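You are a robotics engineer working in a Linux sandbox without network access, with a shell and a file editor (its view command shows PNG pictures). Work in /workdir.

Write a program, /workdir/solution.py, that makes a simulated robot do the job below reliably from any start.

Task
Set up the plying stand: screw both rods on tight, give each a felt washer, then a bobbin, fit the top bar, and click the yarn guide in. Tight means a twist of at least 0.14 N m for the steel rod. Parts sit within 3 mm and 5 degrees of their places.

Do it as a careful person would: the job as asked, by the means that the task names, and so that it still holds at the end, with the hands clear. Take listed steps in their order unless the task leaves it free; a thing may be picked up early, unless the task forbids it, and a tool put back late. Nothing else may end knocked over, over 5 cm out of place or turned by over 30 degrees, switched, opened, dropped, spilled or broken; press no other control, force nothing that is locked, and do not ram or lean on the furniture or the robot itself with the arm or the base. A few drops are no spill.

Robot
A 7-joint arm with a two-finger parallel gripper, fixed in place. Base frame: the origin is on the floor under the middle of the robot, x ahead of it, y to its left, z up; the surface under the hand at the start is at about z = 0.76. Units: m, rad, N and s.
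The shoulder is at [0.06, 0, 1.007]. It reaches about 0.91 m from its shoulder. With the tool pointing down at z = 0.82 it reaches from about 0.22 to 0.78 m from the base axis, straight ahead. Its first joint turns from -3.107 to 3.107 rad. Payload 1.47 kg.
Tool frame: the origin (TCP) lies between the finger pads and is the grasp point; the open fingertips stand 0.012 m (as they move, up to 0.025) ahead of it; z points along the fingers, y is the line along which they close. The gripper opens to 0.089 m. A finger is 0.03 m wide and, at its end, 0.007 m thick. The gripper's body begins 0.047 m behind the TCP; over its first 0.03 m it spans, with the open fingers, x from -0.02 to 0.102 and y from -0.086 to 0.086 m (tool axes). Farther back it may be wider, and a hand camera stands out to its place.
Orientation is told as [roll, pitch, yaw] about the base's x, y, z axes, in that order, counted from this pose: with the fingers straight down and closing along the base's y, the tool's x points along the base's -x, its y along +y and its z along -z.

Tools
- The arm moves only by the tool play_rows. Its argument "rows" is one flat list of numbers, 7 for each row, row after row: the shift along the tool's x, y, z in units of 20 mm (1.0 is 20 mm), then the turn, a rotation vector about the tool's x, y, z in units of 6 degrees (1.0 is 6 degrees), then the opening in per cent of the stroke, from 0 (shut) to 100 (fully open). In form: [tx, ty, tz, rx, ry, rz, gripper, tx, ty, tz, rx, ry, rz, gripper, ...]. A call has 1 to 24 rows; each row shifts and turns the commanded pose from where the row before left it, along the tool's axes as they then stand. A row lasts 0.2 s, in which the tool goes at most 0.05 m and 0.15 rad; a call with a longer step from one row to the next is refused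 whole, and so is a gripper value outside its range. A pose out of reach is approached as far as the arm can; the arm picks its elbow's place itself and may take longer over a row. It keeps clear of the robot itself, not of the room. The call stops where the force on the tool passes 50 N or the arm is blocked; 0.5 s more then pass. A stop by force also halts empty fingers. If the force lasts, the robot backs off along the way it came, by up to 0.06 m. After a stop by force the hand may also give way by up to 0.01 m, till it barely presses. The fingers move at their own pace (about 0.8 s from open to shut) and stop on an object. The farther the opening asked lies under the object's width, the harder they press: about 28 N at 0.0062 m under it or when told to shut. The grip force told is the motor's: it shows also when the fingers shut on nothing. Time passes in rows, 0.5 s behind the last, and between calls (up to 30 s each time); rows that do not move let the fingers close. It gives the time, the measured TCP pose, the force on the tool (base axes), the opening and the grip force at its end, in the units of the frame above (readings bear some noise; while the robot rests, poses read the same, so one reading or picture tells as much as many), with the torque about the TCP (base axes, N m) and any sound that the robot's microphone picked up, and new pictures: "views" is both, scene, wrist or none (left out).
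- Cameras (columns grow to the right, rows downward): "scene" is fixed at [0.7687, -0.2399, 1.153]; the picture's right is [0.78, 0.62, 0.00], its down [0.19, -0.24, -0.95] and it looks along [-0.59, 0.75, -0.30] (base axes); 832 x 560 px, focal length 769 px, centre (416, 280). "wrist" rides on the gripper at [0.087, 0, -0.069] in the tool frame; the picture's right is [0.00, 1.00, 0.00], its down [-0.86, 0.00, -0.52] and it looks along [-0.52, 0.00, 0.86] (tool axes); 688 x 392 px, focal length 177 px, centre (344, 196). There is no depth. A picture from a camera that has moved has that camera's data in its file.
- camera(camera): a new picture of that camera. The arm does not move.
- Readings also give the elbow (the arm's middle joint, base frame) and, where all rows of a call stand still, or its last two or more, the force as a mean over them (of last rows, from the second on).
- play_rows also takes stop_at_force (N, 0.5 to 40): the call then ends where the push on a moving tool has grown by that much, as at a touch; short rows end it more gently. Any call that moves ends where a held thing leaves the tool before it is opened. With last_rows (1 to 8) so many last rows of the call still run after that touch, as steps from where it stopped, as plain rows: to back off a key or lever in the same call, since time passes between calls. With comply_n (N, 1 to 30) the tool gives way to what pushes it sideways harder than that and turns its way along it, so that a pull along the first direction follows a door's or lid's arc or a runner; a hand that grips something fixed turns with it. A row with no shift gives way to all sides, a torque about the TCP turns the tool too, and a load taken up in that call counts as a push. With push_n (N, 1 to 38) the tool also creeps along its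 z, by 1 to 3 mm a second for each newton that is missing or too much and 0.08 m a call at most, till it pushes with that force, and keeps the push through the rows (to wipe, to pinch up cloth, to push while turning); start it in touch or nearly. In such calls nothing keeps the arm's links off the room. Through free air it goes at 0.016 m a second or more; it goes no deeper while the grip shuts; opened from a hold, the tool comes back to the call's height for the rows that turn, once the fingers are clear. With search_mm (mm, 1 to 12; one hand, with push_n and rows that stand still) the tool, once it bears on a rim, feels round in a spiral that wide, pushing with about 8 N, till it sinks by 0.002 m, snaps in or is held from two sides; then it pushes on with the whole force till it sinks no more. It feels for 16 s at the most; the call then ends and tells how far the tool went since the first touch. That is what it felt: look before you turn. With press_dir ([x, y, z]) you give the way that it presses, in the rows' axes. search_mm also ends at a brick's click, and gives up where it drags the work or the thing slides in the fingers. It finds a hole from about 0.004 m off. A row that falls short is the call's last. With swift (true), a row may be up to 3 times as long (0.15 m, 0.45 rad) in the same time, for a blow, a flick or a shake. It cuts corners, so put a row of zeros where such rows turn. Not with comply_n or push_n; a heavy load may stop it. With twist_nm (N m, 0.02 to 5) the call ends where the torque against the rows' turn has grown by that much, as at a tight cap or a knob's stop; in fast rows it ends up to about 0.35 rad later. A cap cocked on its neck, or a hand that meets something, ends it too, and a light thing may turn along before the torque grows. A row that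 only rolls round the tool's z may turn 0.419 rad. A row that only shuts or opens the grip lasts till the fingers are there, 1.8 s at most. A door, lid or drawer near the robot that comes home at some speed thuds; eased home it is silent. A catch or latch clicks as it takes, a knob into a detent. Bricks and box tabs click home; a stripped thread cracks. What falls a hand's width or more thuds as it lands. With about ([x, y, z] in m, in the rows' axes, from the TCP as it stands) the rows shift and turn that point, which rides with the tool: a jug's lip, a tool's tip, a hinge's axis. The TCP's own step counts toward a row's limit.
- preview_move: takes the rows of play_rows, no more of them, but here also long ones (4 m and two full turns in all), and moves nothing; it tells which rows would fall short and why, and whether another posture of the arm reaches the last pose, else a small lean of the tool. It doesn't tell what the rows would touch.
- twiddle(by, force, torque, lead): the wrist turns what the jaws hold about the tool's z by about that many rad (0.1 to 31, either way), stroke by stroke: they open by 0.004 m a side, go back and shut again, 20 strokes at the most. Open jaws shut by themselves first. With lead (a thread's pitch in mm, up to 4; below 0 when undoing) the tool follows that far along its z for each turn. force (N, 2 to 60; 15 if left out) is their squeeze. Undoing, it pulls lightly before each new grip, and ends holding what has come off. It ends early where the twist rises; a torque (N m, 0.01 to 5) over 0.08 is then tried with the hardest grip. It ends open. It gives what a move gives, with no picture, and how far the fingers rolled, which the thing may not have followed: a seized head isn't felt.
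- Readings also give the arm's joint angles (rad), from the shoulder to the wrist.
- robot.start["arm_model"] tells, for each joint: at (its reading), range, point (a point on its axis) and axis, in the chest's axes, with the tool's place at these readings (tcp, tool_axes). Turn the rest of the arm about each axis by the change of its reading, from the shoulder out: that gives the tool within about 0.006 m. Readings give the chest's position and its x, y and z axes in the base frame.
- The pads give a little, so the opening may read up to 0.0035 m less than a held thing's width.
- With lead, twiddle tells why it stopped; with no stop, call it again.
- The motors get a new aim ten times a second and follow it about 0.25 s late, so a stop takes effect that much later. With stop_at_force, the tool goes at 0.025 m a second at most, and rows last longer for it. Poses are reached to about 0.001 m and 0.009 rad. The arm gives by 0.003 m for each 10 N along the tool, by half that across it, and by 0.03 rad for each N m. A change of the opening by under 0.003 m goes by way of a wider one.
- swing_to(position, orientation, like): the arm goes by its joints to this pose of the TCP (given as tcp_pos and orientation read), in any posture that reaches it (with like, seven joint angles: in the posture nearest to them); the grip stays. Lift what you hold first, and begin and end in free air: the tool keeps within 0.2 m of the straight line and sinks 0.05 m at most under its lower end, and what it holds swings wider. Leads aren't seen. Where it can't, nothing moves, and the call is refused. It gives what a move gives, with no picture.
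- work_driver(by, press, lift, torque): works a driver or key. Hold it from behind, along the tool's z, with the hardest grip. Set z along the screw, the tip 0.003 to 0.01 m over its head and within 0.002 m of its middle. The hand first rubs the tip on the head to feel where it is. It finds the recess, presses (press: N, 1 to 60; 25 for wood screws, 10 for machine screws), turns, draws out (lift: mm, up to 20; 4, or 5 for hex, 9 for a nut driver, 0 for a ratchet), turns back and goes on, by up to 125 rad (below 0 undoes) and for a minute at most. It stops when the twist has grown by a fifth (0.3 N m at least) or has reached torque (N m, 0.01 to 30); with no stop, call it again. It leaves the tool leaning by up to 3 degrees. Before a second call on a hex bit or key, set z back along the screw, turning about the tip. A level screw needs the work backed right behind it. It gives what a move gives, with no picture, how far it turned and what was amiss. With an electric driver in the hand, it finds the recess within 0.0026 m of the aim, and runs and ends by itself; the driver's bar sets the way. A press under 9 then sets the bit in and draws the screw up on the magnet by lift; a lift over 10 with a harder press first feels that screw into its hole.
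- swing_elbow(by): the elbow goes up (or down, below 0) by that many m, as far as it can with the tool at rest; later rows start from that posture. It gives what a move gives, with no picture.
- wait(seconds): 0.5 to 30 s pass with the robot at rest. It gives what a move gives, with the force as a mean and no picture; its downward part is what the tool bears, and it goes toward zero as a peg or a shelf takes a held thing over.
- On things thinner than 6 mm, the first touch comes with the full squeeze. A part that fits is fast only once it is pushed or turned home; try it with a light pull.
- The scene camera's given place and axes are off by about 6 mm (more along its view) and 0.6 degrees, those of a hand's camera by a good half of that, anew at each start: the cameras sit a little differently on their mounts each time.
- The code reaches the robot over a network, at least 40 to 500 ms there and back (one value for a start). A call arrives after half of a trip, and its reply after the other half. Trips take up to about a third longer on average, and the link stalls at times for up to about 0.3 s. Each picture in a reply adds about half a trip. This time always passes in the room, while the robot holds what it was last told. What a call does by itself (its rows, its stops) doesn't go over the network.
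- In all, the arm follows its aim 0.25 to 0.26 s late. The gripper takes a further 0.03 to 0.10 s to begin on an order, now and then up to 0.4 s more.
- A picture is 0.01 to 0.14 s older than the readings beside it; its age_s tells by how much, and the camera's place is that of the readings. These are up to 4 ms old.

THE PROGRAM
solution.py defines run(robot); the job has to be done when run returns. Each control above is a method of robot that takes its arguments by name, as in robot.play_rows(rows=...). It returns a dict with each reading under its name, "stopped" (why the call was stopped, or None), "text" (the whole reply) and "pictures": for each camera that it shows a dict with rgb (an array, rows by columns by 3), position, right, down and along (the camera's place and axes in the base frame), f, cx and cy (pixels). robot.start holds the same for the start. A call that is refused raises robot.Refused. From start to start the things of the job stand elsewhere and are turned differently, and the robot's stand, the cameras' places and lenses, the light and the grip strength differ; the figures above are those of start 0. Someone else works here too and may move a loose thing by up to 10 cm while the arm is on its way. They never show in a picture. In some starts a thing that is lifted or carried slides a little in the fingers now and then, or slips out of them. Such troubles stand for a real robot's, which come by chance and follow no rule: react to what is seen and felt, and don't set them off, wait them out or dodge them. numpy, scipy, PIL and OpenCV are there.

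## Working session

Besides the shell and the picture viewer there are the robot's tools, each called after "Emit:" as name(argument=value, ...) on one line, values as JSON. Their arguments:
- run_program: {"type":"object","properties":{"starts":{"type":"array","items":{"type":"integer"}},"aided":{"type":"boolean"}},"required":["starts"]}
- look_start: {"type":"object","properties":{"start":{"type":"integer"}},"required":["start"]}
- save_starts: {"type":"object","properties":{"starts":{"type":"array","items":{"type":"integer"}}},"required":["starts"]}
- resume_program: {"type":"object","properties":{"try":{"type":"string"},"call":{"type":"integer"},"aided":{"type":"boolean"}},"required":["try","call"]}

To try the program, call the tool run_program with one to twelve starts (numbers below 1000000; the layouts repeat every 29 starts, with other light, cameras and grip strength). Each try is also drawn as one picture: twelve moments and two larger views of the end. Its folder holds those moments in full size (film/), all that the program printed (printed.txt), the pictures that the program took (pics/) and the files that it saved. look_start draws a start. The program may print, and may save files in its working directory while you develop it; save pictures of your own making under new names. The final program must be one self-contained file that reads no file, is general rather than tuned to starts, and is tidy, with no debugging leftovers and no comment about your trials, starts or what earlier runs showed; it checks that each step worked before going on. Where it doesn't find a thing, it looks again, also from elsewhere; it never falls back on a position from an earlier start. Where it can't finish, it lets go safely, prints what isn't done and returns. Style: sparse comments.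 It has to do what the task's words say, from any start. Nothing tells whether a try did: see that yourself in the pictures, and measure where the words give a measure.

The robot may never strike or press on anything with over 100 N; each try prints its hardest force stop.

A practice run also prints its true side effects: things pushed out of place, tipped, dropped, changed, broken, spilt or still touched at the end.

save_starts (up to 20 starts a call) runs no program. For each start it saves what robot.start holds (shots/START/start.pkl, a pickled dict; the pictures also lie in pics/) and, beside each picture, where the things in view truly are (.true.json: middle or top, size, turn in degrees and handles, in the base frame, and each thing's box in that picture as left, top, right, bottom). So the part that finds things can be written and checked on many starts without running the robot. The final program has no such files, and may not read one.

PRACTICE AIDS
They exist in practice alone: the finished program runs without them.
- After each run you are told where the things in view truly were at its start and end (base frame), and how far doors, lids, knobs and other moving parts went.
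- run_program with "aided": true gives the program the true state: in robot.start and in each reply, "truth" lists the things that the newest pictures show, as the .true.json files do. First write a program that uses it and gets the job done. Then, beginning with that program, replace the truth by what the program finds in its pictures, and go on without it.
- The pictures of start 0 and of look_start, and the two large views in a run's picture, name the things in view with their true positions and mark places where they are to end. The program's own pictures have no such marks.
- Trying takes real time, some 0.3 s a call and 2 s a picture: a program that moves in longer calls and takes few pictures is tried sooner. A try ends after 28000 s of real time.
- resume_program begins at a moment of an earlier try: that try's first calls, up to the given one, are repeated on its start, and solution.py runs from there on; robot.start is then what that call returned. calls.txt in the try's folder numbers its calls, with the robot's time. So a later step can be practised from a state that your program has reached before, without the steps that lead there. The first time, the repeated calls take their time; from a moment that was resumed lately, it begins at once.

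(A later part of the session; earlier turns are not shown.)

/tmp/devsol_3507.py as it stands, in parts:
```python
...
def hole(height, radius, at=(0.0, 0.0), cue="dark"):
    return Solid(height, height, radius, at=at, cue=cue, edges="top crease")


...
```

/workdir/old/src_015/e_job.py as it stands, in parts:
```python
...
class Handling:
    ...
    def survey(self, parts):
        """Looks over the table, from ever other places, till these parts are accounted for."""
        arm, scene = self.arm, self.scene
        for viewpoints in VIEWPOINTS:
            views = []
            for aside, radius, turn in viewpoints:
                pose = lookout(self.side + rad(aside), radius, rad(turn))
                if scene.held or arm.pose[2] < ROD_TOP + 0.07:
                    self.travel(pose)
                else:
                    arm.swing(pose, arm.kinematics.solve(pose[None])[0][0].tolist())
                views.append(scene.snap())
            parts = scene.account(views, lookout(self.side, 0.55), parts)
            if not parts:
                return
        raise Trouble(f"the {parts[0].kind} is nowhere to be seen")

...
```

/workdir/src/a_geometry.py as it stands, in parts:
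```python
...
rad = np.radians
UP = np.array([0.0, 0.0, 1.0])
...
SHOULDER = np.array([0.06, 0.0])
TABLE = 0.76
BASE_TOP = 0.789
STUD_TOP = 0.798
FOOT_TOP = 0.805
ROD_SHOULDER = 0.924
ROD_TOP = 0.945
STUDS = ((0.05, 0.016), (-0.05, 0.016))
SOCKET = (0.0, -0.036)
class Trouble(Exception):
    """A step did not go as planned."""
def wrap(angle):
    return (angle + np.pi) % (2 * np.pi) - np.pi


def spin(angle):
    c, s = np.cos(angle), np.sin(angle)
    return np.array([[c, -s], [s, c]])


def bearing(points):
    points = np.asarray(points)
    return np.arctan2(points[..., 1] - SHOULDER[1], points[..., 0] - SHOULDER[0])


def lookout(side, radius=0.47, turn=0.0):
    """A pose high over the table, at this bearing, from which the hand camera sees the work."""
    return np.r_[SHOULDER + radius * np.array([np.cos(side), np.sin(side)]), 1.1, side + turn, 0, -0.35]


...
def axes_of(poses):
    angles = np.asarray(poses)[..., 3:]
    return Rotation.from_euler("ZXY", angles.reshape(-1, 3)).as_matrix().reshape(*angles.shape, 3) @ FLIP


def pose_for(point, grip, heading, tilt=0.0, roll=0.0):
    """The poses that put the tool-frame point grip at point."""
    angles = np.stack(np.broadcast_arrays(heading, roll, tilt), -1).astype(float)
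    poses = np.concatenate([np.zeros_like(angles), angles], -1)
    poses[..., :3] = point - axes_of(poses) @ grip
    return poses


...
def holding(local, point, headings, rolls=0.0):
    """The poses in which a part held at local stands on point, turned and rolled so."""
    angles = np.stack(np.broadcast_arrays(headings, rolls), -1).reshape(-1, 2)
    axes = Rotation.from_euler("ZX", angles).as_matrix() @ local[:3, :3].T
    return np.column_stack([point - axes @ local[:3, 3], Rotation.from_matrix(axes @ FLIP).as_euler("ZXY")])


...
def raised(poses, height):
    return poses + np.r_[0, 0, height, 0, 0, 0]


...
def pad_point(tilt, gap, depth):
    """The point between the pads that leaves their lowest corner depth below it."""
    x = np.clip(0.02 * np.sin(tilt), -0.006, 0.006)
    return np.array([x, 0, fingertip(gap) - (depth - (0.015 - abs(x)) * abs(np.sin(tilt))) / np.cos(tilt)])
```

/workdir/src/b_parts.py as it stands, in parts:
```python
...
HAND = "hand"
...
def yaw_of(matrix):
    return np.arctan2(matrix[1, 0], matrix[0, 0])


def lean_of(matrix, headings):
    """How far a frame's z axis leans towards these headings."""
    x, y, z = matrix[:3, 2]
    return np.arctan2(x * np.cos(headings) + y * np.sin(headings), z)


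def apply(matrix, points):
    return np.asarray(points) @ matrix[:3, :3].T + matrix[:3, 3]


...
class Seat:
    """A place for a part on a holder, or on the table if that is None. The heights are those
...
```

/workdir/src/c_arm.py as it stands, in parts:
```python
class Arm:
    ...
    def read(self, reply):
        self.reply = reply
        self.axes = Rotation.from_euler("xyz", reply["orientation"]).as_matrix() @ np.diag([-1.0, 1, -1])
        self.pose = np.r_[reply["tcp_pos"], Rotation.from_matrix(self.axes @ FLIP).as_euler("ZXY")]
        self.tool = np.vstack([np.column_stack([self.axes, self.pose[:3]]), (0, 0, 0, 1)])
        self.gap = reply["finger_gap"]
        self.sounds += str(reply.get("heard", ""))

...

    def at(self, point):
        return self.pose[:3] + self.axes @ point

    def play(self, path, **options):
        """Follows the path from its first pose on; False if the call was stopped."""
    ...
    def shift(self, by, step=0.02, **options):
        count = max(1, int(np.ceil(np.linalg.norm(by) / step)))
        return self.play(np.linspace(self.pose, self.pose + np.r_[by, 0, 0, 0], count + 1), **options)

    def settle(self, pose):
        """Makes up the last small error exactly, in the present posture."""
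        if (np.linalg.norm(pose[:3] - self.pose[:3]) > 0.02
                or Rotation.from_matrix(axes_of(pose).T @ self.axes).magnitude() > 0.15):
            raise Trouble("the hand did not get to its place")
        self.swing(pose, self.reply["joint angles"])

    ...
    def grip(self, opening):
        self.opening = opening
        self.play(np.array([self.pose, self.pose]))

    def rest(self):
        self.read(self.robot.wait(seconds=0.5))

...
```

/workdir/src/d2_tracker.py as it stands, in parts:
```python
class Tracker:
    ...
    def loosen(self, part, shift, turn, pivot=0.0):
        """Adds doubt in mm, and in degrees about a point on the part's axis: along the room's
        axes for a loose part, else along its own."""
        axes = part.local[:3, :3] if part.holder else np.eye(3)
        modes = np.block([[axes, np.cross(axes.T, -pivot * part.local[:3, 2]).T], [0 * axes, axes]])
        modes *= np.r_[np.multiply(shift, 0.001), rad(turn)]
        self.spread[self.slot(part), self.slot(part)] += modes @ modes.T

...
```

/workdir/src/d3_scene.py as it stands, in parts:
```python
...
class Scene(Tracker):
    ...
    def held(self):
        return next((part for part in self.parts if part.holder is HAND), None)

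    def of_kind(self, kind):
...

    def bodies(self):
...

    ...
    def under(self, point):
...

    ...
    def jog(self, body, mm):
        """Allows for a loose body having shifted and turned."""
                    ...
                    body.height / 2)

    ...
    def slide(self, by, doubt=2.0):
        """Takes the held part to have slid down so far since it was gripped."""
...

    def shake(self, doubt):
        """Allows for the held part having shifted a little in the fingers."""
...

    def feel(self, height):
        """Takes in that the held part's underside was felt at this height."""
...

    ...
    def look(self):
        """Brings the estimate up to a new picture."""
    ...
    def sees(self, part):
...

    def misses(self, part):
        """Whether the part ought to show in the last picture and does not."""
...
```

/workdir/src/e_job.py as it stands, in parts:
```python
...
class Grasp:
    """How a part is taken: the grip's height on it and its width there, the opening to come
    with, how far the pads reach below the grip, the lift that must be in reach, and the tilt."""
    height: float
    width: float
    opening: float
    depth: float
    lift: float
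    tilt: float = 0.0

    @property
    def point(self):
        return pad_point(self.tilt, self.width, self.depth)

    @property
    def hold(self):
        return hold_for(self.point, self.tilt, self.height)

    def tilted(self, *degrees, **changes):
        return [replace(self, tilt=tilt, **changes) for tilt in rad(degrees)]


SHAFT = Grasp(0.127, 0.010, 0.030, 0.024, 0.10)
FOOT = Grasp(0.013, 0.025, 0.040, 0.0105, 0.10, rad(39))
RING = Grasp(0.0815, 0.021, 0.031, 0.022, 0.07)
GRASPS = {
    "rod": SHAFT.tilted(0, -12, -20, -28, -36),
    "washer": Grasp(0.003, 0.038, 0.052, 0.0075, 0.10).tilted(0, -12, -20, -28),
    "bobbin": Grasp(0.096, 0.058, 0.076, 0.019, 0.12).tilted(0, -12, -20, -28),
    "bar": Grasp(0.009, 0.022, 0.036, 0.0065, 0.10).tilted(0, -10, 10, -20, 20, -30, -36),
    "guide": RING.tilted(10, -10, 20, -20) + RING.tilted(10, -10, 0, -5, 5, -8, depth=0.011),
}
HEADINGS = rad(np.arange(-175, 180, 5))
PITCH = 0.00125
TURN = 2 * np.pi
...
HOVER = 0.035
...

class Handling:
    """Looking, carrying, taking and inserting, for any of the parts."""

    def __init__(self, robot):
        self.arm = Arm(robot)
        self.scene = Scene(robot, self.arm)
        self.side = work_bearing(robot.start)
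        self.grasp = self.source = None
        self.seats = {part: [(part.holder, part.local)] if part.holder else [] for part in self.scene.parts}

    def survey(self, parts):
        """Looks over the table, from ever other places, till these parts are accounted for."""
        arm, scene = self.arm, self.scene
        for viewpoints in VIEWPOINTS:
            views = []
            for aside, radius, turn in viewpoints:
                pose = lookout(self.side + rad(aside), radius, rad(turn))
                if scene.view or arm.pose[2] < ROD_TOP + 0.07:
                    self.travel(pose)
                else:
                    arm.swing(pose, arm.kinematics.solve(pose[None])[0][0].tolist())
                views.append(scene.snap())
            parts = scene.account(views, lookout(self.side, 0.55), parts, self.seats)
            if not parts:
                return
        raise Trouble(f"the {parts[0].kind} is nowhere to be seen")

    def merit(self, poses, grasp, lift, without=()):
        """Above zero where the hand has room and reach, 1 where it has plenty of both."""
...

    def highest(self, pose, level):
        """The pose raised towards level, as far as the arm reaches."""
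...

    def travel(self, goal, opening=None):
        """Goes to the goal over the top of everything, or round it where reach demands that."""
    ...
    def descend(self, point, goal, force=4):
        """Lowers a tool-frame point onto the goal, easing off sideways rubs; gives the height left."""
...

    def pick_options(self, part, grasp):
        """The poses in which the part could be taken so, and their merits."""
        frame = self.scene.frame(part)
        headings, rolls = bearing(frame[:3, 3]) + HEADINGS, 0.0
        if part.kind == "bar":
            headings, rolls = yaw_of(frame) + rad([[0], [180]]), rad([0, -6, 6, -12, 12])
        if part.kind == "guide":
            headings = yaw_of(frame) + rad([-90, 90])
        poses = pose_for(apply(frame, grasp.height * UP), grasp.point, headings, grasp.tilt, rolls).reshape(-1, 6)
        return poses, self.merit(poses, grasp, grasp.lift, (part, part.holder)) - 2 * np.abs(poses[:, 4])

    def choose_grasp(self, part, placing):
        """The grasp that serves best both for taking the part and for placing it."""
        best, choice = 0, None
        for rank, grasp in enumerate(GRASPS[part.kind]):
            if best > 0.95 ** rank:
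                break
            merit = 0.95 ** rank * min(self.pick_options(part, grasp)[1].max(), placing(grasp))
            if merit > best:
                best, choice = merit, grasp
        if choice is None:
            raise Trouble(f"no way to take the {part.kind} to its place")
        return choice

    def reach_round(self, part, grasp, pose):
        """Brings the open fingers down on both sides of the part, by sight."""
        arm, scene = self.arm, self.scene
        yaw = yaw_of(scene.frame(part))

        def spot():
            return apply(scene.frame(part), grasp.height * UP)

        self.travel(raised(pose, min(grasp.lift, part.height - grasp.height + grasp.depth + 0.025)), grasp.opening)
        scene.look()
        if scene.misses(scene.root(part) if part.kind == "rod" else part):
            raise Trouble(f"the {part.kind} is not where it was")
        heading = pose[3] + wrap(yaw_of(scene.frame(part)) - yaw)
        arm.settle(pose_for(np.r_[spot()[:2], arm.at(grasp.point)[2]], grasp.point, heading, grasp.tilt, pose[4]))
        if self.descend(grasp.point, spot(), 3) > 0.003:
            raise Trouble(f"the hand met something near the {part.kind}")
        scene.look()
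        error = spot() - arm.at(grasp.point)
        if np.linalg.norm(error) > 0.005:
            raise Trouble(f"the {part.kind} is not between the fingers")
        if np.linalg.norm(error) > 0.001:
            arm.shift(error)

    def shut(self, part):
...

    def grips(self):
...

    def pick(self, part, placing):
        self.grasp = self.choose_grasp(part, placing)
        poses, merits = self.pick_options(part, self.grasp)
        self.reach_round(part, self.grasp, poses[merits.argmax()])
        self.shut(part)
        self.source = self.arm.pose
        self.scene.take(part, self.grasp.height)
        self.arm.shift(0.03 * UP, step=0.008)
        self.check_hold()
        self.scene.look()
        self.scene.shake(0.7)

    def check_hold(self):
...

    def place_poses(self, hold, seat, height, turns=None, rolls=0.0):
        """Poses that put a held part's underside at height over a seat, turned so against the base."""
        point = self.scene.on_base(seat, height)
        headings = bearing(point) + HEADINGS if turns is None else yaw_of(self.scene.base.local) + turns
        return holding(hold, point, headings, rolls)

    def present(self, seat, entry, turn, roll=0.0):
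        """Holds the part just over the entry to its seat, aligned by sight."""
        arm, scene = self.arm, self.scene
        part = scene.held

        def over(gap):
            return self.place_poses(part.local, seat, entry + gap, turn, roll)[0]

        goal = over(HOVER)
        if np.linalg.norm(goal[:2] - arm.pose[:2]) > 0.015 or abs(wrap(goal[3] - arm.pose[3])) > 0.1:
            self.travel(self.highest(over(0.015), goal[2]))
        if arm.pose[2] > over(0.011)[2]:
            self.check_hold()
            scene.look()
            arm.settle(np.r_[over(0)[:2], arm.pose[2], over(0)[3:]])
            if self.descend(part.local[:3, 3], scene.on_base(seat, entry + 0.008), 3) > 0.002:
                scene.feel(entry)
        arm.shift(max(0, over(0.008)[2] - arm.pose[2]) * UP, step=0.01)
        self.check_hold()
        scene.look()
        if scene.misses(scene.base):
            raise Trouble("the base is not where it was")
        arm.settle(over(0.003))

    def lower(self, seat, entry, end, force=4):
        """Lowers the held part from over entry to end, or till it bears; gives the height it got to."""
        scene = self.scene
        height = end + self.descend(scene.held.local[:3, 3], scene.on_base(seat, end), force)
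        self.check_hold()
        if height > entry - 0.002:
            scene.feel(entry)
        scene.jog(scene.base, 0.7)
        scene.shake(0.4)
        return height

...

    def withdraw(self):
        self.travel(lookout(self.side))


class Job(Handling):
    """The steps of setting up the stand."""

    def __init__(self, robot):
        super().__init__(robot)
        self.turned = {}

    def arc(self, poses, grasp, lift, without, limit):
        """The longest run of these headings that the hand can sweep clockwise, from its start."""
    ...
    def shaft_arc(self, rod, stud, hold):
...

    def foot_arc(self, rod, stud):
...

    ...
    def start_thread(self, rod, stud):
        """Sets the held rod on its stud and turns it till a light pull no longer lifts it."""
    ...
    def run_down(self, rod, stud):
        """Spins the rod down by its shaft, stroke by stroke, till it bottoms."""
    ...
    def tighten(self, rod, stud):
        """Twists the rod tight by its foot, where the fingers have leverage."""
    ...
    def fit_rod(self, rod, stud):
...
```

```bash
cd /workdir; sed -n 290,530p src/e_job.py; cat dev/hook.py
```

```text
        """The longest run of these headings that the hand can sweep clockwise, from its start."""
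        runs, count = ndimage.label((self.merit(poses, grasp, lift, without) > 0.25) & (np.abs(HEADINGS) < limit))
        return max((poses[runs == run][::-1] for run in range(1, count + 1)), key=len, default=poses[:0])

    def shaft_arc(self, rod, stud, hold):
        arc = self.arc(self.place_poses(hold, stud, BASE_TOP + 0.005), SHAFT, 0.03, (rod,), 2.5)
        return arc if len(arc) and self.arm.kinematics.room(raised(self.door(arc), 0.07)) > 0.03 else arc[:0]

    def foot_arc(self, rod, stud):
        return self.arc(self.place_poses(FOOT.hold, stud, BASE_TOP), FOOT, FOOT.lift, (rod, self.scene.base), 2.9)

    @staticmethod
    def door(arc):
        """The pose of the arc in which the hand rises most easily."""
        return arc[np.abs(swivel(arc)).argmin()]

    def sweep(self, grip, angle, sink=0.0, **options):
        """Turns the hand clockwise about the vertical through grip; gives the angle it went."""
        arm = self.arm
        start, wrist = arm.pose, arm.reply["joint angles"][6]
        upright = np.abs(start[4:]).max() < 0.02
        share = np.linspace(0, 1, 2 + int(abs(angle) / (0.13 if not upright else 0.4 if arm.opening else 0.26)))
        path = pose_for(arm.at(grip) - np.outer(share, sink * UP), grip, start[3] - angle * share, start[5], start[4])
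        path[:, 4:] *= not upright
        arm.play(path, **options)
        turned = start[3] - arm.pose[3]
        return turned + TURN * np.round((arm.reply["joint angles"][6] - wrist - turned) / TURN)

    def start_thread(self, rod, stud):
        """Sets the held rod on its stud and turns it till a light pull no longer lifts it."""
        arm, scene = self.arm, self.scene
        for attempt in range(4):
            arc = self.shaft_arc(rod, stud, rod.local)
            if len(arc) < 10:
                raise Trouble("no room to turn the rod")
            for _ in range(2):
                self.present(stud, STUD_TOP, arc[0, 3] - yaw_of(scene.base.local))
                if abs(self.lower(stud, STUD_TOP, BASE_TOP - 0.015, 3) - STUD_TOP + 0.001) < 0.003:
                    break
                scene.feel(STUD_TOP)
            down = (arm.axes.T @ -UP).tolist()
            if attempt > 1:
                arm.play(np.array([arm.pose] * 3), push_n=8, search_mm=4, press_dir=down)
            grip = apply(rod.local, SHAFT.height * UP)
            turned = self.sweep(grip, swivel(arc[0]) - swivel(arc[-1]), push_n=3, press_dir=down)
            self.check_hold()
            if self.holds_fast():
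                return turned
        raise Trouble("the rod's thread does not take")

    def holds_fast(self):
        """Whether a light pull fails to lift the held rod."""
        arm, start = self.arm, self.arm.pose[2]
        for _ in range(8):
            if not arm.shift(0.003 * UP, step=0.001, stop_at_force=7) or arm.reply["ft_force"][2] < -4.5:
                self.check_hold()
                return True
            if arm.pose[2] > start + 0.003:
                break
        return False

    def run_down(self, rod, stud):
        """Spins the rod down by its shaft, stroke by stroke, till it bottoms."""
        arm = self.arm
        options = [(self.shaft_arc(rod, stud, grasp.hold), grasp) for grasp in GRASPS["rod"]]
        arc, grasp = max(options, key=lambda option: len(option[0]) * (1 if option[1].tilt else 2))
        if len(arc) < 10:
            raise Trouble("no room to turn the rod")
        self.grasp, door, angle = grasp, self.door(arc), swivel(arc[0]) - swivel(arc[-1])
        if np.linalg.norm(arm.pose[:3] - door[:3]) > 0.05:
            self.reach_round(rod, grasp, door)
        elif abs(door[5] - arm.pose[5]) > 0.05:
            self.sweep(grasp.point, swivel(arm.pose) - swivel(door))
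            arm.play(between([arm.pose, door]))
        while self.turned[rod] < 9 * TURN:
            self.sweep(grasp.point, swivel(arm.pose) - swivel(arc[0]))
            arm.settle(arc[0])
            self.shut(rod)
            self.turned[rod] += self.sweep(grasp.point, angle, PITCH * angle / TURN, twist_nm=0.06)
            if arm.reply["stopped"] and self.turned[rod] > 5 * TURN:
                self.turned[rod] = np.inf
            arm.grip(grasp.opening)
        self.scene.jog(self.scene.base, 1)
        if arm.kinematics.room(raised(arm.pose, 0.07)) < 0.03:
            self.sweep(grasp.point, swivel(arm.pose) - swivel(door))

    def tighten(self, rod, stud):
        """Twists the rod tight by its foot, where the fingers have leverage."""
        arm, scene = self.arm, self.scene
        arc = self.foot_arc(rod, stud)
        if len(arc) < 3:
            raise Trouble("no room to reach the rod's foot")
        arc = arc[max(0, (len(arc) - 10) // 2):][:10]
        self.grasp, best, firm = FOOT, 0, 0
        self.reach_round(rod, FOOT, arc[0])
        start, point = arm.pose, arm.at(FOOT.point)
        for _ in range(10):
            self.shut(rod)
            for _ in arc[1:]:
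                self.sweep(FOOT.point, rad(5))
                twists = [arm.twist(point)]
                while np.mean(twists) > 0.9 * TIGHT and len(twists) < 5:
                    arm.rest()
                    twists.append(arm.twist(point))
                best, firm = max(best, np.mean(twists)), firm + (np.mean(twists) > 1.15 * TIGHT)
                if best > 1.3 * TIGHT or firm == 2:
                    break
            arm.grip(FOOT.opening)
            scene.jog(scene.base, 1)
            if best > 1.3 * TIGHT or firm == 2:
                return
            self.sweep(FOOT.point, wrap(arm.pose[3] - start[3]))
            arm.settle(start)
        if best < TIGHT:
            self.turned[rod] = 5 * TURN
            raise Trouble("the rod does not get tight")

    def fit_rod(self, rod, stud):
        if rod not in self.turned:
            self.expect(rod, stud, STUD_TOP)
            if rod.holder is not HAND:
                self.pick(rod, lambda grasp: min(1, len(self.shaft_arc(rod, stud, grasp.hold)) / 24))
            self.turned[rod] = self.start_thread(rod, stud)
            self.release(stud, BASE_TOP)
        if self.turned[rod] < 9 * TURN:
            self.run_down(rod, stud)
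        self.tighten(rod, stud)

    def fit(self, part, options, seat, entry, end):
        """Takes the part and inserts it in the best of the poses that options gives; gives its turn."""
        if part.holder is not HAND:
            self.pick(part, lambda grasp: options(grasp, grasp.hold)[1].max())
        poses, merits = options(self.grasp, part.local)
        upright = axes_of(poses[merits.argmax()]) @ part.local[:3, :3]
        heading, roll, _ = Rotation.from_matrix(upright).as_euler("ZXY")
        turn = heading - yaw_of(self.scene.base.local)
        self.insert(seat, entry, end if abs(roll) < 0.06 else entry - 0.007, turn, roll)
        return turn

    def check_seat(self, part):
        """Looks at the part just let go; gives how far it stands over its seat."""
        scene, seat = self.scene, part.local
        scene.loosen(part, (0, 0, 3), (1.5, 1.5, 0))
        scene.look()
        if not scene.sees(part):
            part.holder = part.local = None
            raise Trouble(f"the {part.kind} is not in its place")
        proud = part.local[2, 3] - seat[2, 3]
        scene.seat(part, scene.base, seat[:3, 3], yaw_of(seat))
        return proud

    def fit_round(self, part, stud, seated, end):
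        """Threads a washer or a bobbin onto a rod; end is its height where the fingers let go."""
        rods = [rod for rod in self.scene.of_kind("rod") if np.linalg.norm(rod.local[:2, 3] - stud) < 0.01]

        def options(grasp, hold):
            poses = self.place_poses(hold, stud, end)
            return poses, self.merit(poses, grasp, ROD_TOP + 0.02 - end, (part, *rods))

        if part.holder is not self.scene.base:
            self.expect(part, stud, seated)
            self.fit(part, options, stud, ROD_TOP, end)
            self.release(stud, seated)
        return self.check_seat(part)

    def fit_washer(self, washer, stud):
        self.fit_round(washer, stud, FOOT_TOP, ROD_TOP - 0.06)

    def fit_bobbin(self, bobbin, stud):
        if self.fit_round(bobbin, stud, FOOT_TOP + 0.006, FOOT_TOP + 0.004) > 0.003:
            raise Trouble("the bobbin does not sit down")

    def fit_bar(self, bar):
        middle = np.mean(STUDS, axis=0)

        def options(grasp, hold):
            rolls = rad([0, -3, 3, -6, 6, -9, 9])
            poses = self.place_poses(hold, middle, ROD_SHOULDER, rad([[0], [180]]), rolls)
            return poses, self.merit(poses, grasp, 0.04, (bar,)) * 0.1 ** np.tile(np.abs(rolls) / 0.15, 2)

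        self.expect(bar, middle, ROD_SHOULDER)
        self.fit(bar, options, middle, ROD_TOP, ROD_SHOULDER - 0.002)
        self.release(middle, ROD_SHOULDER)
        if self.check_seat(bar) > 0.0025:
            raise Trouble("the bar does not sit down")

    def fit_guide(self, guide):
        arm, seated = self.arm, BASE_TOP - 0.014

        def options(grasp, hold):
            poses = self.place_poses(hold, SOCKET, seated, rad([-90, 90]))
            return poses, np.tanh(3 * self.merit(poses, grasp, 0.07, (guide,)))

        arm.sounds = ""
        self.expect(guide, SOCKET, seated)
        self.fit(guide, options, SOCKET, BASE_TOP, seated - 0.002)
        if not arm.clicked:
            arm.shift(-0.005 * UP, step=0.001, stop_at_force=12)
        self.release(SOCKET, seated)
        if not arm.clicked:
            raise Trouble("the guide does not click")

    def steps(self):
        """What is to be done, in order: a name, the step, its part and its seat."""
        scene = self.scene
        rods, washers, bobbins = (scene.of_kind(kind) for kind in ("rod", "washer", "bobbin"))
        studs = sorted(STUDS, key=lambda stud: len(self.foot_arc(None, stud)))
        rods.sort(key=lambda rod: np.linalg.norm(scene.frame(rod)[:2, 3] - SHOULDER))
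        return [*[("a rod", self.fit_rod, *pair) for pair in zip(rods, studs)],
                *[("a felt washer", self.fit_washer, *pair) for pair in zip(washers, studs)],
                *[("a bobbin", self.fit_bobbin, *pair) for pair in zip(bobbins, studs)],
                ("the top bar", self.fit_bar, *scene.of_kind("bar")),
                ("the yarn guide", self.fit_guide, *scene.of_kind("guide"))]


def run(robot):
    job = Job(robot)
    troubles = (Trouble, robot.Refused)
    left = [("the whole stand",)]
    try:
        job.survey(job.scene.parts[:5])
        left, failures = job.steps(), 0
        while left:
            name, step, part, *seat = left[0]
            try:
                step(part, *seat)
                left, failures = left[1:], 0
            except troubles as trouble:
                print(f"Trouble with {name}: {trouble}.")
                failures += 1
                if failures > 5:
                    break
                job.recover(part)
    except troubles as trouble:
        print(f"Giving up: {trouble}.")
    for ending in (job.let_go, job.withdraw):
        try:
            ending()
        except troubles as trouble:
            print(f"Trouble in leaving the work: {trouble}.")
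    print("Not done: " + ", ".join(name for name, *_ in left) if left else "The plying stand is set up.")


import pickle as _pickle, traceback as _tb, sys as _sys, time as _time
_NAMES = dict(base='plying stand base', rod='steel rod', washer='felt washer', bobbin='plying bobbin', bar='top bar', guide='yarn guide', board='parts board')
class _Spy:
    def __init__(s, robot):
        s.r, s.log, s.start, s.Refused, s.job, s.n, s.truth = robot, [], robot.start, robot.Refused, None, 0, None
        s.lines = open('trace.txt', 'w'); s.note('start', {}, robot.start)
    def dump(s):
        sc = s.job.scene; ix = lambda h: h if h is None or h is HAND else sc.parts.index(h)
        return sc.mount, sc.spread.astype('f4'), [(ix(q.holder), q.local, q.askew) for q in sc.parts]
    def note(s, name, kw, d):
        stack = [f.name for f in _tb.extract_stack()[:-2] if f.name not in ('run', '_run', '<module>', 'call', 'play', 'wrapped', 'look2', 'snap') and 'solution' in f.filename]
        e = {k: v for k, v in d.items() if k != 'pictures'}; e.update(call=name, n=s.n, stack=stack, kw={k: v for k, v in kw.items() if k != 'rows'})
        if s.job: e['pose'] = s.job.arm.pose; e['gap'] = s.job.arm.gap; e['opening'] = s.job.arm.opening
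        for cam, p in (d.get('pictures') or {}).items():
            p = dict(p); p['png'] = cv2.imencode('.png', p.pop('rgb'))[1]; e['picture' if cam == 'wrist' and name == 'camera' else cam] = p
            if s.job: e['state'] = s.dump()
            s.truth = d.get('truth')
        s.log.append(e)
        if 'tcp_pos' in d:
            known = ('time', 'tcp_pos', 'orientation', 'ft_', 'finger_gap', 'gripper_force', 'joint', 'elbow', 'chest', 'mean f')
            extra = [l[:70] for l in d['text'].split('\n') if l and not l.startswith(known)]
            print(s.n, '>'.join(stack[-3:]), 't%.0f' % d['time'], d['tcp_pos'], d['orientation'], 'F', d['ft_force'], d['ft_torque'][2], 'gap', d['finger_gap'], 'q', d['joint angles'][2], d['joint angles'][3], d['joint angles'][6], *extra, file=s.lines, flush=True)
        else: print(s.n, '>'.join(stack[-3:]), name, file=s.lines, flush=True)
        s.n += 1
    def __getattr__(s, name):
        def call(**kw):
            try: d = getattr(s.r, name)(**kw)
            except s.r.Refused as e:
                print(s.n, 'REFUSED', name, e, file=s.lines, flush=True); s.n += 1; raise
            s.note(name, kw, d); return d
        return call
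_run, _init, _print, _look = run, Job.__init__, print, Scene.look
def _one_thread():
    import ctypes
    cv2.setNumThreads(1)
        lib = ctypes.CDLL(path)
        for n in ('scipy_openblas_set_num_threads64_', 'scipy_openblas_set_num_threads', 'openblas_set_num_threads64_', 'openblas_set_num_threads'):
            if hasattr(lib, n): getattr(lib, n)(1)
def run(robot):
    _one_thread(); t0, c0 = _time.time(), _time.process_time()
    spy = _Spy(robot)
    def init(self, r): _init(self, r); spy.job = self
    def say(*a, **k):
        if 'file' in k: return _print(*a, **k)
        _print('   ##', *a, file=spy.lines, flush=True)
        if not str(a[0]).startswith('  '): _print(*a)
    def look2(sc):
        before = sc.held.local if sc.held else None
        try: _look(sc)
        finally:
            spy.log[-1]['after'] = spy.dump(); out = []
            for p in sc.placed():
                c = apply(sc.frame(p), (0, 0, dict(base=.019, board=.015).get(p.kind, p.height/2)))
                if p is sc.held or p is sc.base and np.linalg.norm(c-sc.arm.pose[:3]) < .25 or np.linalg.norm((c-sc.arm.pose[:3])[:2]) < .03:
                    ts = [t for t in spy.truth or [] if t['name'] == _NAMES[p.kind]]
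                    out += [p.kind+'H'*(p is sc.held), '%.2f' % sc.trial([sc.view], [p])[0]]
                    if ts: out.append(str((1000*min((c-t['centre'] for t in ts), key=np.linalg.norm)).round(1)))
                    if p is sc.held: out.append('moved %s' % (1000*(p.local-before)[:3, 3]).round(1))
            say('  ', *out)
    Job.__init__ = init; Scene.look = look2; globals()['print'] = say
    try: _run(spy)
    except Exception: say(_tb.format_exc()[-900:])
    finally: say('  wall %.0f cpu %.0f' % (_time.time()-t0, _time.process_time()-c0)); _pickle.dump(spy.log, open('log.pkl', 'wb'))
```

```bash
cd /workdir; cp -r src old/src_mid; python3 - <<'EOF'
import re
s = open('src/e_job.py').read()
def rep(a, b, n=1):
    global s
    assert s.count(a) == n, (a, s.count(a))
    s = s.replace(a, b)

rep('''    with, how far the pads reach below the grip, the lift that must be in reach, and the tilt."""''',
    '''    with, how far the pads reach below the grip, the lift that must be in reach, the hand's
    tilt with the part upright, and the part's lean as it is taken."""''')
rep('''    tilt: float = 0.0

    @property
    def point(self):
        return pad_point(self.tilt, self.width, self.depth)
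''', '''    tilt: float = 0.0
    lean: float = 0.0

    @property
    def point(self):
        return pad_point(self.tilt + self.lean, self.width, self.depth)
''')
rep('''        return [replace(self, tilt=tilt, **changes) for tilt in rad(degrees)]
''', '''        return [replace(self, tilt=tilt, **changes) for tilt in rad(degrees)]

    def sideways(self, *heights):
        return [replace(self, height=height, tilt=tilt, lean=-np.sign(tilt) * np.pi / 2)
                for height in (self.height, *heights) for tilt in rad([-55, 50, -65])]
''')
rep('RING = Grasp(0.0815, 0.021, 0.031, 0.022, 0.07)', 'RING = Grasp(0.0815, 0.021, 0.031, 0.030, 0.07)')
rep('Grasp(0.096, 0.058, 0.076, 0.019, 0.12)', 'Grasp(0.096, 0.058, 0.076, 0.024, 0.12)')
rep('''    "guide": RING.tilted(10, -10, 20, -20) + RING.tilted(10, -10, 0, -5, 5, -8, depth=0.011),
}
''', '''    "guide": (RING.tilted(10, -10) + RING.tilted(10, -10, 20, -20, depth=0.022)
              + RING.tilted(10, -10, 0, -5, 5, -8, depth=0.011)),
}
LYING_GRASPS = {
    "rod": Grasp(0.07, 0.010, 0.024, 0.0075, 0.10).sideways(0.09),
    "bobbin": Grasp(0.06, 0.049, 0.072, 0.018, 0.10).sideways(),
    "guide": Grasp(0.045, 0.018, 0.032, 0.0075, 0.10).sideways(0.03),
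}
''')
rep('''class Handling:
''', '''def grasps_for(part):
    if part.lying:
        return LYING_GRASPS[part.kind]
    return [grasp if part.holder else replace(grasp, depth=min(grasp.depth, grasp.height - 0.0005))
            for grasp in GRASPS[part.kind]]


class Handling:
''')
rep('''        self.seats = {part: [(part.holder, part.local)] if part.holder else [] for part in self.scene.parts}
''', '''        self.failed = []
''')
rep('lookout(self.side, 0.55), parts, self.seats)', 'lookout(self.side, 0.55), parts)')
a = s.index('    def pick_options'); b = s.index('    def choose_grasp')
s = s[:a] + '''    def pick_options(self, part, grasp):
        """The poses in which the part could be taken so, and their merits."""
        frame = self.scene.frame(part)
        point = apply(frame, grasp.height * UP)
        headings, rolls = bearing(point) + HEADINGS, 0.0
        if part.kind == "bar":
            headings, rolls = yaw_of(frame) + rad([[0], [180]]), rad([0, -6, 6, -12, 12])
        if part.kind == "guide" or part.lying:
            headings = yaw_of(frame) + rad([-90, 90])
        poses = pose_for(point, grasp.point, headings, grasp.tilt + lean_of(frame, headings), rolls).reshape(-1, 6)
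        slant = poses[:, 4] + np.arcsin(axes_of(poses * (1, 1, 1, 1, 0, 0))[:, :, 1] @ frame[:3, 2])
        merits = self.merit(poses, grasp, grasp.lift, (part, *self.scene.under(point))) - 2 * np.abs(slant)
        for pose in self.failed:
            merits[np.all(np.abs(wrap(poses - pose)) < (0.012, 0.012, 0.012, 0.5, 0.05, 0.05), axis=1)] /= 2
        return poses, merits

''' + s[b:]
rep('enumerate(GRASPS[part.kind]):', 'enumerate(grasps_for(part)):')
rep('grasp.point, heading, grasp.tilt, pose[4]))', 'grasp.point, heading, pose[5], pose[4]))')
rep('spot(), 3) > 0.003:', 'spot(), 3) > 0.004:')
rep('''        if np.linalg.norm(error) > 0.005:''', '''        if np.linalg.norm(error) > 0.006:''')
rep('            arm.shift(error)\n', '            arm.shift(error, stop_at_force=5)\n')
rep('''        self.reach_round(part, self.grasp, poses[merits.argmax()])
        self.shut(part)
        self.source = self.arm.pose
''', '''        self.failed.append(poses[merits.argmax()])
        self.reach_round(part, self.grasp, self.failed[-1])
        self.shut(part)
        self.source, self.failed, self.arm.sounds = self.arm.pose, [], ""
''')
a = s.index('    def place_poses'); b = s.index('    def withdraw')
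s = s[:a] + '''    def place_poses(self, hold, seat, height, turns=None, rolls=0.0):
        """Poses that put a held part's underside at height over a seat, turned so against its holder."""
        point = self.scene.spot(seat, height)
        headings = bearing(point) + HEADINGS if turns is None else yaw_of(self.scene.frame(seat.holder)) + turns
        return holding(hold, point, headings, rolls)

    def present(self, seat, turn, roll=0.0):
        """Holds the part just over the entry to its seat, aligned by sight."""
        arm, scene = self.arm, self.scene
        part = scene.held

        def over(gap):
            return self.place_poses(part.local, seat, seat.entry + gap, turn, roll)[0]

        goal = over(HOVER)
        if np.linalg.norm(goal[:2] - arm.pose[:2]) > 0.015 or np.abs(wrap(goal - arm.pose)[3:]).max() > 0.1:
            self.travel(self.highest(over(0.015), goal[2]))
        if arm.pose[2] > over(0.011)[2]:
            self.check_hold()
            scene.look()
            arm.settle(np.r_[over(0)[:2], arm.pose[2], over(0)[3:]])
            if self.descend(part.local[:3, 3], scene.spot(seat, seat.entry + 0.008), 3) > 0.002:
                scene.feel(seat.entry)
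        arm.shift(max(0, over(0.008)[2] - arm.pose[2]) * UP, step=0.01)
        self.check_hold()
        scene.look()
        if seat.holder and scene.misses(seat.holder):
            self.survey([seat.holder])
            raise Trouble(f"the {seat.holder.kind} is not where it was")
        arm.settle(over(0.003))

    def lower(self, seat, end, force=4):
        """Lowers the held part into a seat, down to end or till it bears; gives the height it got to."""
        scene = self.scene
        height = end + self.descend(scene.held.local[:3, 3], scene.spot(seat, end), force)
        self.check_hold()
        if height > seat.entry - 0.002:
            scene.feel(seat.entry)
        if seat.holder:
            scene.jog(seat.holder, 0.7)
        scene.shake(0.4)
        return height

    def insert(self, seat, end, turn, roll=0.0):
        """Threads the held part into a seat down to end, trying around where it catches."""
        offsets = [(0, 0)] * 2 + [spin(angle) @ (0.0011, 0) for angle in rad([0, 180, 60, 240, 120, 300])]
        for offset in offsets:
            aim = replace(seat, at=np.add(seat.at, offset))
            self.present(aim, turn, roll)
            if self.lower(aim, end) < end + np.clip((seat.entry - end) / 2, 0.0035, 0.012):
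                return
        raise Trouble(f"the {self.scene.held.kind} does not go on")

    def fit(self, part, seat, end, options):
        """Takes the part and inserts it in the best of the poses that options gives; gives its turn."""
        if part.holder is not HAND:
            self.pick(part, lambda grasp: options(grasp, grasp.hold)[1].max())
        poses, merits = options(self.grasp, part.local)
        upright = axes_of(poses[merits.argmax()]) @ part.local[:3, :3]
        heading, roll, _ = Rotation.from_matrix(upright).as_euler("ZXY")
        turn = heading - yaw_of(self.scene.frame(seat.holder))
        self.insert(seat, end if abs(roll) < 0.06 else seat.entry - 0.007, turn, roll)
        return turn

    def release(self, seat, yaw=0.0):
        self.arm.grip(self.grasp.opening)
        self.scene.seat(self.scene.held, seat, yaw)

    def stand_up(self, part):
        """Sets a part that has fallen over back upright, where it came from."""
        def options(grasp, hold):
            poses = self.place_poses(hold, part.home, part.home.height)
            return poses, self.merit(poses, grasp, 0.07, (part,))

        self.release(part.home, self.fit(part, part.home, part.home.height - 0.002, options) + np.pi / 2)

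    def recover(self, part):
        """Frees the hand unless it still holds the part, and takes stock of the table."""
        arm, scene = self.arm, self.scene
        if part is scene.held and not self.grips():
            if arm.gap > 0.002:
                scene.slide(0.03)
                self.let_go()
            part.holder = part.local = None
        if not scene.held:
            self.let_go()
            self.survey(scene.bodies() + [part] * (part.holder is not scene.base and part not in scene.bodies()))

    def let_go(self):
        """Sets down what the hand holds where it was taken, and opens the fingers."""
        arm, scene = self.arm, self.scene
        if scene.held:
            self.travel(raised(self.source, 0.04))
            self.descend(np.zeros(3), self.source[:3], 3)
            scene.held.local, scene.held.holder = scene.frame(scene.held), None
        if not arm.opening:
            arm.grip(self.grasp.opening)

''' + s[b:]
open('src/e_job.py', 'w').write(s)
a = s.index('class Job(Handling)')
open('src/e1_handling.py', 'w').write(s[:a].rstrip('\n') + '\n')
open('src/e2_job.py', 'w').write('\n\n' + s[a:])
import os; os.remove('src/e_job.py')

s = open('src/e2_job.py').read()
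rep('''    def shaft_arc(self, rod, stud, hold):
        arc = self.arc(self.place_poses(hold, stud, BASE_TOP + 0.005)''', '''    def shaft_arc(self, rod, hold):
        arc = self.arc(self.place_poses(hold, rod.goal, BASE_TOP + 0.005)''')
rep('''    def foot_arc(self, rod, stud):
        return self.arc(self.place_poses(FOOT.hold, stud, BASE_TOP)''', '''    def foot_arc(self, rod):
        return self.arc(self.place_poses(FOOT.hold, rod.goal, BASE_TOP)''')
rep('def start_thread(self, rod, stud):', 'def start_thread(self, rod):')
rep('self.shaft_arc(rod, stud, ', 'self.shaft_arc(rod, ', 3)
rep('self.present(stud, STUD_TOP, arc', 'self.present(rod.goal, arc')
rep('self.lower(stud, STUD_TOP, BASE_TOP', 'self.lower(rod.goal, BASE_TOP')
rep('def run_down(self, rod, stud):', 'def run_down(self, rod):')
rep('def tighten(self, rod, stud):', 'def tighten(self, rod):')
rep('arc = self.foot_arc(rod, stud)', 'arc = self.foot_arc(rod)')
a = s.index('    def fit_rod')
s = s[:a] + '''    def fit_rod(self, rod):
        if rod not in self.turned:
            if rod.holder is not HAND:
                self.pick(rod, lambda grasp: min(1, len(self.shaft_arc(rod, grasp.hold)) / 24))
            self.turned[rod] = self.start_thread(rod)
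            self.release(replace(rod.goal, height=BASE_TOP))
        if self.turned[rod] < 9 * TURN:
            self.run_down(rod)
        self.tighten(rod)

    def check_seat(self, part):
        """Looks at the part just let go; gives how far it stands over its seat."""
        scene = self.scene
        scene.loosen(part, (0, 0, 3), (1.5, 1.5, 0))
        scene.look()
        if not scene.sees(part):
            part.holder = part.local = None
            raise Trouble(f"the {part.kind} is not in its place")
        proud = scene.frame(part)[2, 3] - part.goal.height
        scene.seat(part, part.goal)
        return proud

    def fit_round(self, part, end):
        """Threads a washer or a bobbin onto a rod; end is its height where the fingers let go."""
        rods = [rod for rod in self.scene.of_kind("rod") if rod.goal.at == part.goal.at]

        def options(grasp, hold):
            poses = self.place_poses(hold, part.goal, end)
            return poses, self.merit(poses, grasp, ROD_TOP + 0.02 - end, (part, *rods))

        if part.holder is not self.scene.base:
            self.fit(part, part.goal, end, options)
            self.release(part.goal)
        return self.check_seat(part)

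    def fit_washer(self, washer):
        self.fit_round(washer, ROD_TOP - 0.06)

    def fit_bobbin(self, bobbin):
        if self.fit_round(bobbin, bobbin.goal.height - 0.002) > 0.003:
            raise Trouble("the bobbin does not sit down")

    def fit_bar(self, bar):
        def options(grasp, hold):
            rolls = rad([0, -3, 3, -6, 6, -9, 9])
            poses = self.place_poses(hold, bar.goal, ROD_SHOULDER, rad([[0], [180]]), rolls)
            return poses, self.merit(poses, grasp, 0.04, (bar,)) * 0.1 ** np.tile(np.abs(rolls) / 0.15, 2)

        self.fit(bar, bar.goal, ROD_SHOULDER - 0.002, options)
        self.release(bar.goal)
        if self.check_seat(bar) > 0.0025:
            raise Trouble("the bar does not sit down")

    def fit_guide(self, guide):
        arm, seat = self.arm, guide.goal

        def options(grasp, hold):
            poses = self.place_poses(hold, seat, seat.height, rad([-90, 90]))
            return poses, np.tanh(3 * self.merit(poses, grasp, 0.07, (guide,)))

        if guide.holder is seat.holder and arm.clicked:
            return
        self.fit(guide, seat, seat.height - 0.002, options)
        if not arm.clicked:
            arm.press(12)
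        if not arm.clicked:
            self.scene.slide(0)
            raise Trouble("the guide does not click")
        self.release(seat)

    def plan(self):
        """Gives each part its goal, and lists what is to be done: a name, the step and its part."""
        scene, base = self.scene, self.scene.base
        rods, washers, bobbins, (bar,), (guide,) = map(scene.of_kind, ("rod", "washer", "bobbin", "bar", "guide"))
        for part in (*bobbins, bar):
            part.home = Seat(None, part.local[:2, 3], TABLE, TABLE)
        for rod, stud in zip(rods, STUDS):
            rod.goal = Seat(base, stud, STUD_TOP, STUD_TOP)
        studs = [rod.goal for rod in sorted(rods, key=lambda rod: len(self.foot_arc(rod)))]
        rods.sort(key=lambda rod: np.linalg.norm(scene.frame(rod)[:2, 3] - SHOULDER))
        for stud, rod, washer, bobbin in zip(studs, rods, washers, bobbins):
            rod.goal = stud
            washer.goal = Seat(base, stud.at, FOOT_TOP, ROD_TOP)
            bobbin.goal = Seat(base, stud.at, FOOT_TOP + washer.height, ROD_TOP)
        bar.goal = Seat(base, np.mean(STUDS, axis=0), ROD_SHOULDER, ROD_TOP)
        guide.goal = Seat(base, SOCKET, BASE_TOP - 0.014, BASE_TOP)
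        return [*[("a rod", self.fit_rod, rod) for rod in rods],
                *[("a felt washer", self.fit_washer, washer) for washer in washers],
                *[("a bobbin", self.fit_bobbin, bobbin) for bobbin in bobbins],
                ("the top bar", self.fit_bar, bar), ("the yarn guide", self.fit_guide, guide)]

    def attempt(self, step, part):
        if part.lying or part.holder is HAND and self.grasp.lean:
            self.stand_up(part)
        step(part)


def run(robot):
    job = Job(robot)
    troubles = (Trouble, robot.Refused)
    left = [("the whole stand",)]
    try:
        job.survey(job.scene.parts[:5])
        left, failures = job.plan(), 0
        while left:
            name, step, part = left[0]
            try:
                job.attempt(step, part)
                left, failures = left[1:], 0
            except troubles as trouble:
                print(f"Trouble with {name}: {trouble}.")
                failures += 1
                if failures > 7:
                    break
                job.recover(part)
    except troubles as trouble:
        print(f"Giving up: {trouble}.")
    for ending in (job.let_go, job.withdraw):
        try:
            ending()
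        except troubles as trouble:
            print(f"Trouble in leaving the work: {trouble}.")
    print("Not done: " + ", ".join(name for name, *_ in left) if left else "The plying stand is set up.")
'''
rep('''            down = (arm.axes.T @ -UP).tolist()
            if attempt > 1:
                arm.play(np.array([arm.pose] * 3), push_n=8, search_mm=4, press_dir=down)
''', '''            if attempt > 1:
                arm.press(8)
''')
rep('push_n=3, press_dir=down)', 'push_n=3, press_dir=arm.down)')
rep('FOOT_TOP + washer.height', 'FOOT_TOP + 0.006')
open('src/e2_job.py', 'w').write(s)

s = open('src/c_arm.py').read()
rep('''    def at(self, point):''', '''    @property
    def down(self):
        return (self.axes.T @ -UP).tolist()

    def at(self, point):''')
rep('''    def rest(self):''', '''    def press(self, force):
        """Presses down, feeling round for a hole."""
        self.play(np.array([self.pose] * 3), push_n=force, search_mm=4, press_dir=self.down)

    def rest(self):''')
open('src/c_arm.py', 'w').write(s)
EOF
cat dev/fake.py dev/dropeval.py dev/x_drop.py dev/lib.py
```

```text
"""Kinematic stand-in for the robot: checks the planning offline (no physics, no pictures)."""
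import sys,pickle,numpy as np,os,time,glob
sys.path[:0]=['/workdir/dev']
from truth import things
from lib import module
from scipy.spatial.transform import Rotation as Rot
m=module(sorted(f[9:] for f in glob.glob('/workdir/src/[a-e]*.py')))
NAMES=dict(base='plying stand base',bobbin='plying bobbin', bar='top bar', board='parts board')
def account(sc,views,around,parts,seats):
    T=sc.robot.T
    for p in parts:
        if p.local is None and p.kind in NAMES:
            t=[t for t in T if t['name']==NAMES[p.kind]][sc.of_kind(p.kind).index(p)]; sc.stand(p,*t['centre'][:2],np.radians(t['yaw']))
    return []
m.Scene.account=account; m.Scene.snap=m.Scene.look=lambda s:setattr(s,'view',1); m.Scene.sees=lambda s,p:True; m.Scene.misses=lambda s,p:False; m.Scene.feel=lambda *a:None
class Fake:
    class Refused(Exception): pass
    def __init__(s,n):
        s.start=pickle.load(open(f'/workdir/shots/{n}/start.pkl','rb')); s.T=[t for t in things(n) if 'yaw' in t]
        if not any(t['name']=='parts board' for t in s.T):
            w=[t for t in s.T if t['name']=='felt washer']; s.T.append(dict(w[0],name='parts board',centre=list(np.mean([t['centre'] for t in w],0)),foot_top_z=[.76,.79]))
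        s.p=np.array(s.start['tcp_pos']); s.R=np.diag([-1.,1,-1]); s.gap=.089; s.K=m.Kinematics(s.start); s.time=0
    def reply(s,stopped=None,**k):
        pose=np.r_[s.p,Rot.from_matrix(s.R@m.FLIP).as_euler('ZXY')]; q,ok=s.K.solve(pose[None])
        return dict(tcp_pos=s.p.copy(),orientation=Rot.from_matrix(s.R@np.diag([-1.,1,-1])).as_euler('xyz'),finger_gap=s.gap,stopped=stopped,text='',ft_torque=[0,0,.25],ft_force=[0,0,0],**{'joint angles':list(q[0])},**k)
    def play_rows(s,rows,**k):
        import traceback; st=[f.name for f in traceback.extract_stack()]; P=[]
        for r in np.reshape(rows,(-1,7)):
            assert np.linalg.norm(r[:3])<=2.5 and (np.linalg.norm(r[3:6])*np.radians(6)<=.15 or np.hypot(r[3],r[4])<1e-6),(r,st)
            s.p=s.p+s.R@r[:3]*.02; s.R=s.R@Rot.from_rotvec(r[3:6]*np.radians(6)).as_matrix(); P.append(np.r_[s.p,Rot.from_matrix(s.R@m.FLIP).as_euler('ZXY')]); s.time+=.2
        s.time+=.8; room=s.K.room(np.array(P)).min()
        if room<0: m.print('short %.2f %s'%(room,st[-6:-2]))
        if r[6]>0: s.gap=r[6]*.00089
        elif s.gap>0 and 'grip' in st: s.gap=s.job.grasp.width
        stop=k.get('stop_at_force')==7 or 'twist_nm' in k
        if k.get('stop_at_force')==7: s.p[2]-=.005
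        if 'stop_at_force' in k and 'start_thread' in st and 'lower' in st: s.p[2]+=.023
        return s.reply('x' if stop else None,heard='snap'*('fit_guide' in st and 'lower' in st))
    def swing_to(s,position,orientation,like):
        assert isinstance(like,list)
        s.p=np.array(position); s.R=Rot.from_euler('xyz',orientation).as_matrix()@np.diag([-1.,1,-1]); s.time+=1; return s.reply()
    def wait(s,seconds): s.time+=1; return s.reply()
_init=m.Job.__init__
def init(self,r): _init(self,r); r.job=self
m.Job.__init__=init
if __name__=='__main__':
  for n in map(int,sys.argv[1:]):
    t0=time.time(); f=Fake(n); out=[]
    ct=m.Handling.choose_grasp
    def choose(self,part,*a):
        g=ct(self,part,*a); out.append('%s%d%s'%(part.kind[:3],round(np.degrees(g.tilt)),'s'*(g.depth==.011))); return g
    m.Handling.choose_grasp=choose; m.print=lambda *a: out.append(a[0].replace('The plying stand is set up.','OK').replace('Trouble with ','!'))
    m.run(f); m.Handling.choose_grasp=ct
    print(n,'side %.0f'%np.degrees(f.job.side),' '.join(out)[:300],'sim %.0f cpu %.0f'%(f.time,time.time()-t0),flush=True)
"""Searches for the fallen parts of the drop runs."""
import sys; sys.path[:0]=['/workdir/dev']
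from rl import *
D=pickle.load(open('/workdir/dev/drops.pkl','rb')); k,n=map(int,sys.argv[1:3]); only=sys.argv[3:]
for i,e in enumerate(D):
    if i%n!=k or only and e['kind'] not in only and str(i) not in only: continue
    t0=time.time(); views=[]
    for d in e['views']:
        d['picture']['rgb']=cv2.imdecode(d['picture']['png'],1); views.append(scene(d).snap())
    sc=scene(e['views'][0]); lost=[p for p in sc.of_kind(e['kind']) if p.local is None]; p=lost[-1]
    for q in sc.parts[2:5]: q.home=m.Seat(None,(0,0),.76,.76)
    side=m.bearing(e['views'][1]['pose']); ok=sc.seek(p,views,m.lookout(side,.55),m.SEEN)
    L=pickle.load(open(f"/workdir/runs/017_{e['run']}/log.pkl",'rb')); T=sum((tget(d.get('truth',[]),NAMES[p.kind]) for d in L if d['n'] in [v['n'] for v in e['views']]),[])
    out='not found'
    if ok:
        F=sc.frame(p); c=m.apply(F,(0,0,p.height/2)); t=min(T,key=lambda t:np.linalg.norm(c-t['centre'])) if T else dict(centre=[0,0,0],tilt=0)
        out='%.2f err %s tilt %.0f/%s %s%s'%(sc.trial(views,[p])[0],((c-t['centre'])*1000).round().astype(int).tolist(),np.degrees(np.arccos(F[2,2])),t.get('tilt'),'askew'*p.askew,' seat'*bool(p.holder))
    print(i,e['run'][-2:],e['kind'],None if e['centre'] is None else e['centre'][2],out,'%.0fs'%(time.time()-t0),flush=True)

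def _run(robot):
    job = Job(robot); sc, arm = job.scene, job.arm
    job.survey(sc.parts[:5])
    rng = np.random.default_rng(int(abs(job.side)*1e6))
    def drop(goal):
        play = arm.play; n = [0]
        def p2(path, **o):
            n[0] += 1
            if n[0] == 2:
                k = int(rng.integers(1, max(2, len(path)-3))); ax = axes_of(path); back = ax[:-1].transpose(0, 2, 1)
                rows = np.column_stack([np.einsum("nij,nj->ni", back, np.diff(path[:, :3], axis=0))/.02, Rotation.from_matrix(back@ax[1:]).as_rotvec()/rad(6), 100.*(np.arange(1, len(path)) >= k)])[:k+3][-24:]
                arm.read(robot.play_rows(rows=rows.ravel().tolist())); arm.opening = .089; raise Trouble('dropped')
            return play(path, **o)
        arm.play = p2
        try: job.travel(goal)
        except Trouble: pass
        arm.play = play; part = sc.held; part.holder = part.local = None
        for a, r, t in VIEWPOINTS[0]:
            job.travel(lookout(job.side+rad(a), r, rad(t))); sc.snap(); robot.log[-1]['dropped'] = part.kind
        sc.view = None; robot.camera(camera='scene')
    for kind, seat, z in [('guide', SOCKET, BASE_TOP), ('rod', STUDS[0], STUD_TOP), ('washer', STUDS[0], ROD_TOP), ('bobbin', STUDS[1], ROD_TOP), ('bar', (0, .016), ROD_TOP), ('rod', STUDS[1], STUD_TOP)]:
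        try:
            part = [p for p in sc.of_kind(kind) if p.local is not None][0]
            job.pick(part, lambda g: 1)
            P = job.place_poses(part.local, seat, z+.035); goal = P[np.abs(swivel(P)).argmin()]
            if kind == 'guide':
                turn = goal[3]-yaw_of(sc.base.local)
                job.insert(SOCKET, BASE_TOP, BASE_TOP-.016, turn)
                print('guide off by %.0f: %r' % ((np.degrees(turn) % 180)-90, arm.sounds))
                arm.shift(.03*UP, step=.005); goal = raised(job.source, .1)
            drop(goal)
        except (Trouble, robot.Refused, IndexError) as e:
            print(kind, e)
            if sc.held: break
            arm.grip(.06)
import sys,importlib.util,glob
def module(files,name='devsol'):
    src=''.join(open('/workdir/'+f).read() for f in files); import os
    path=f'/tmp/{name}_{os.getpid()}.py'; open(path,'w').write(src); sp=importlib.util.spec_from_file_location(name,path); m=importlib.util.module_from_spec(sp); sys.modules[name]=m; sp.loader.exec_module(m); return m
```

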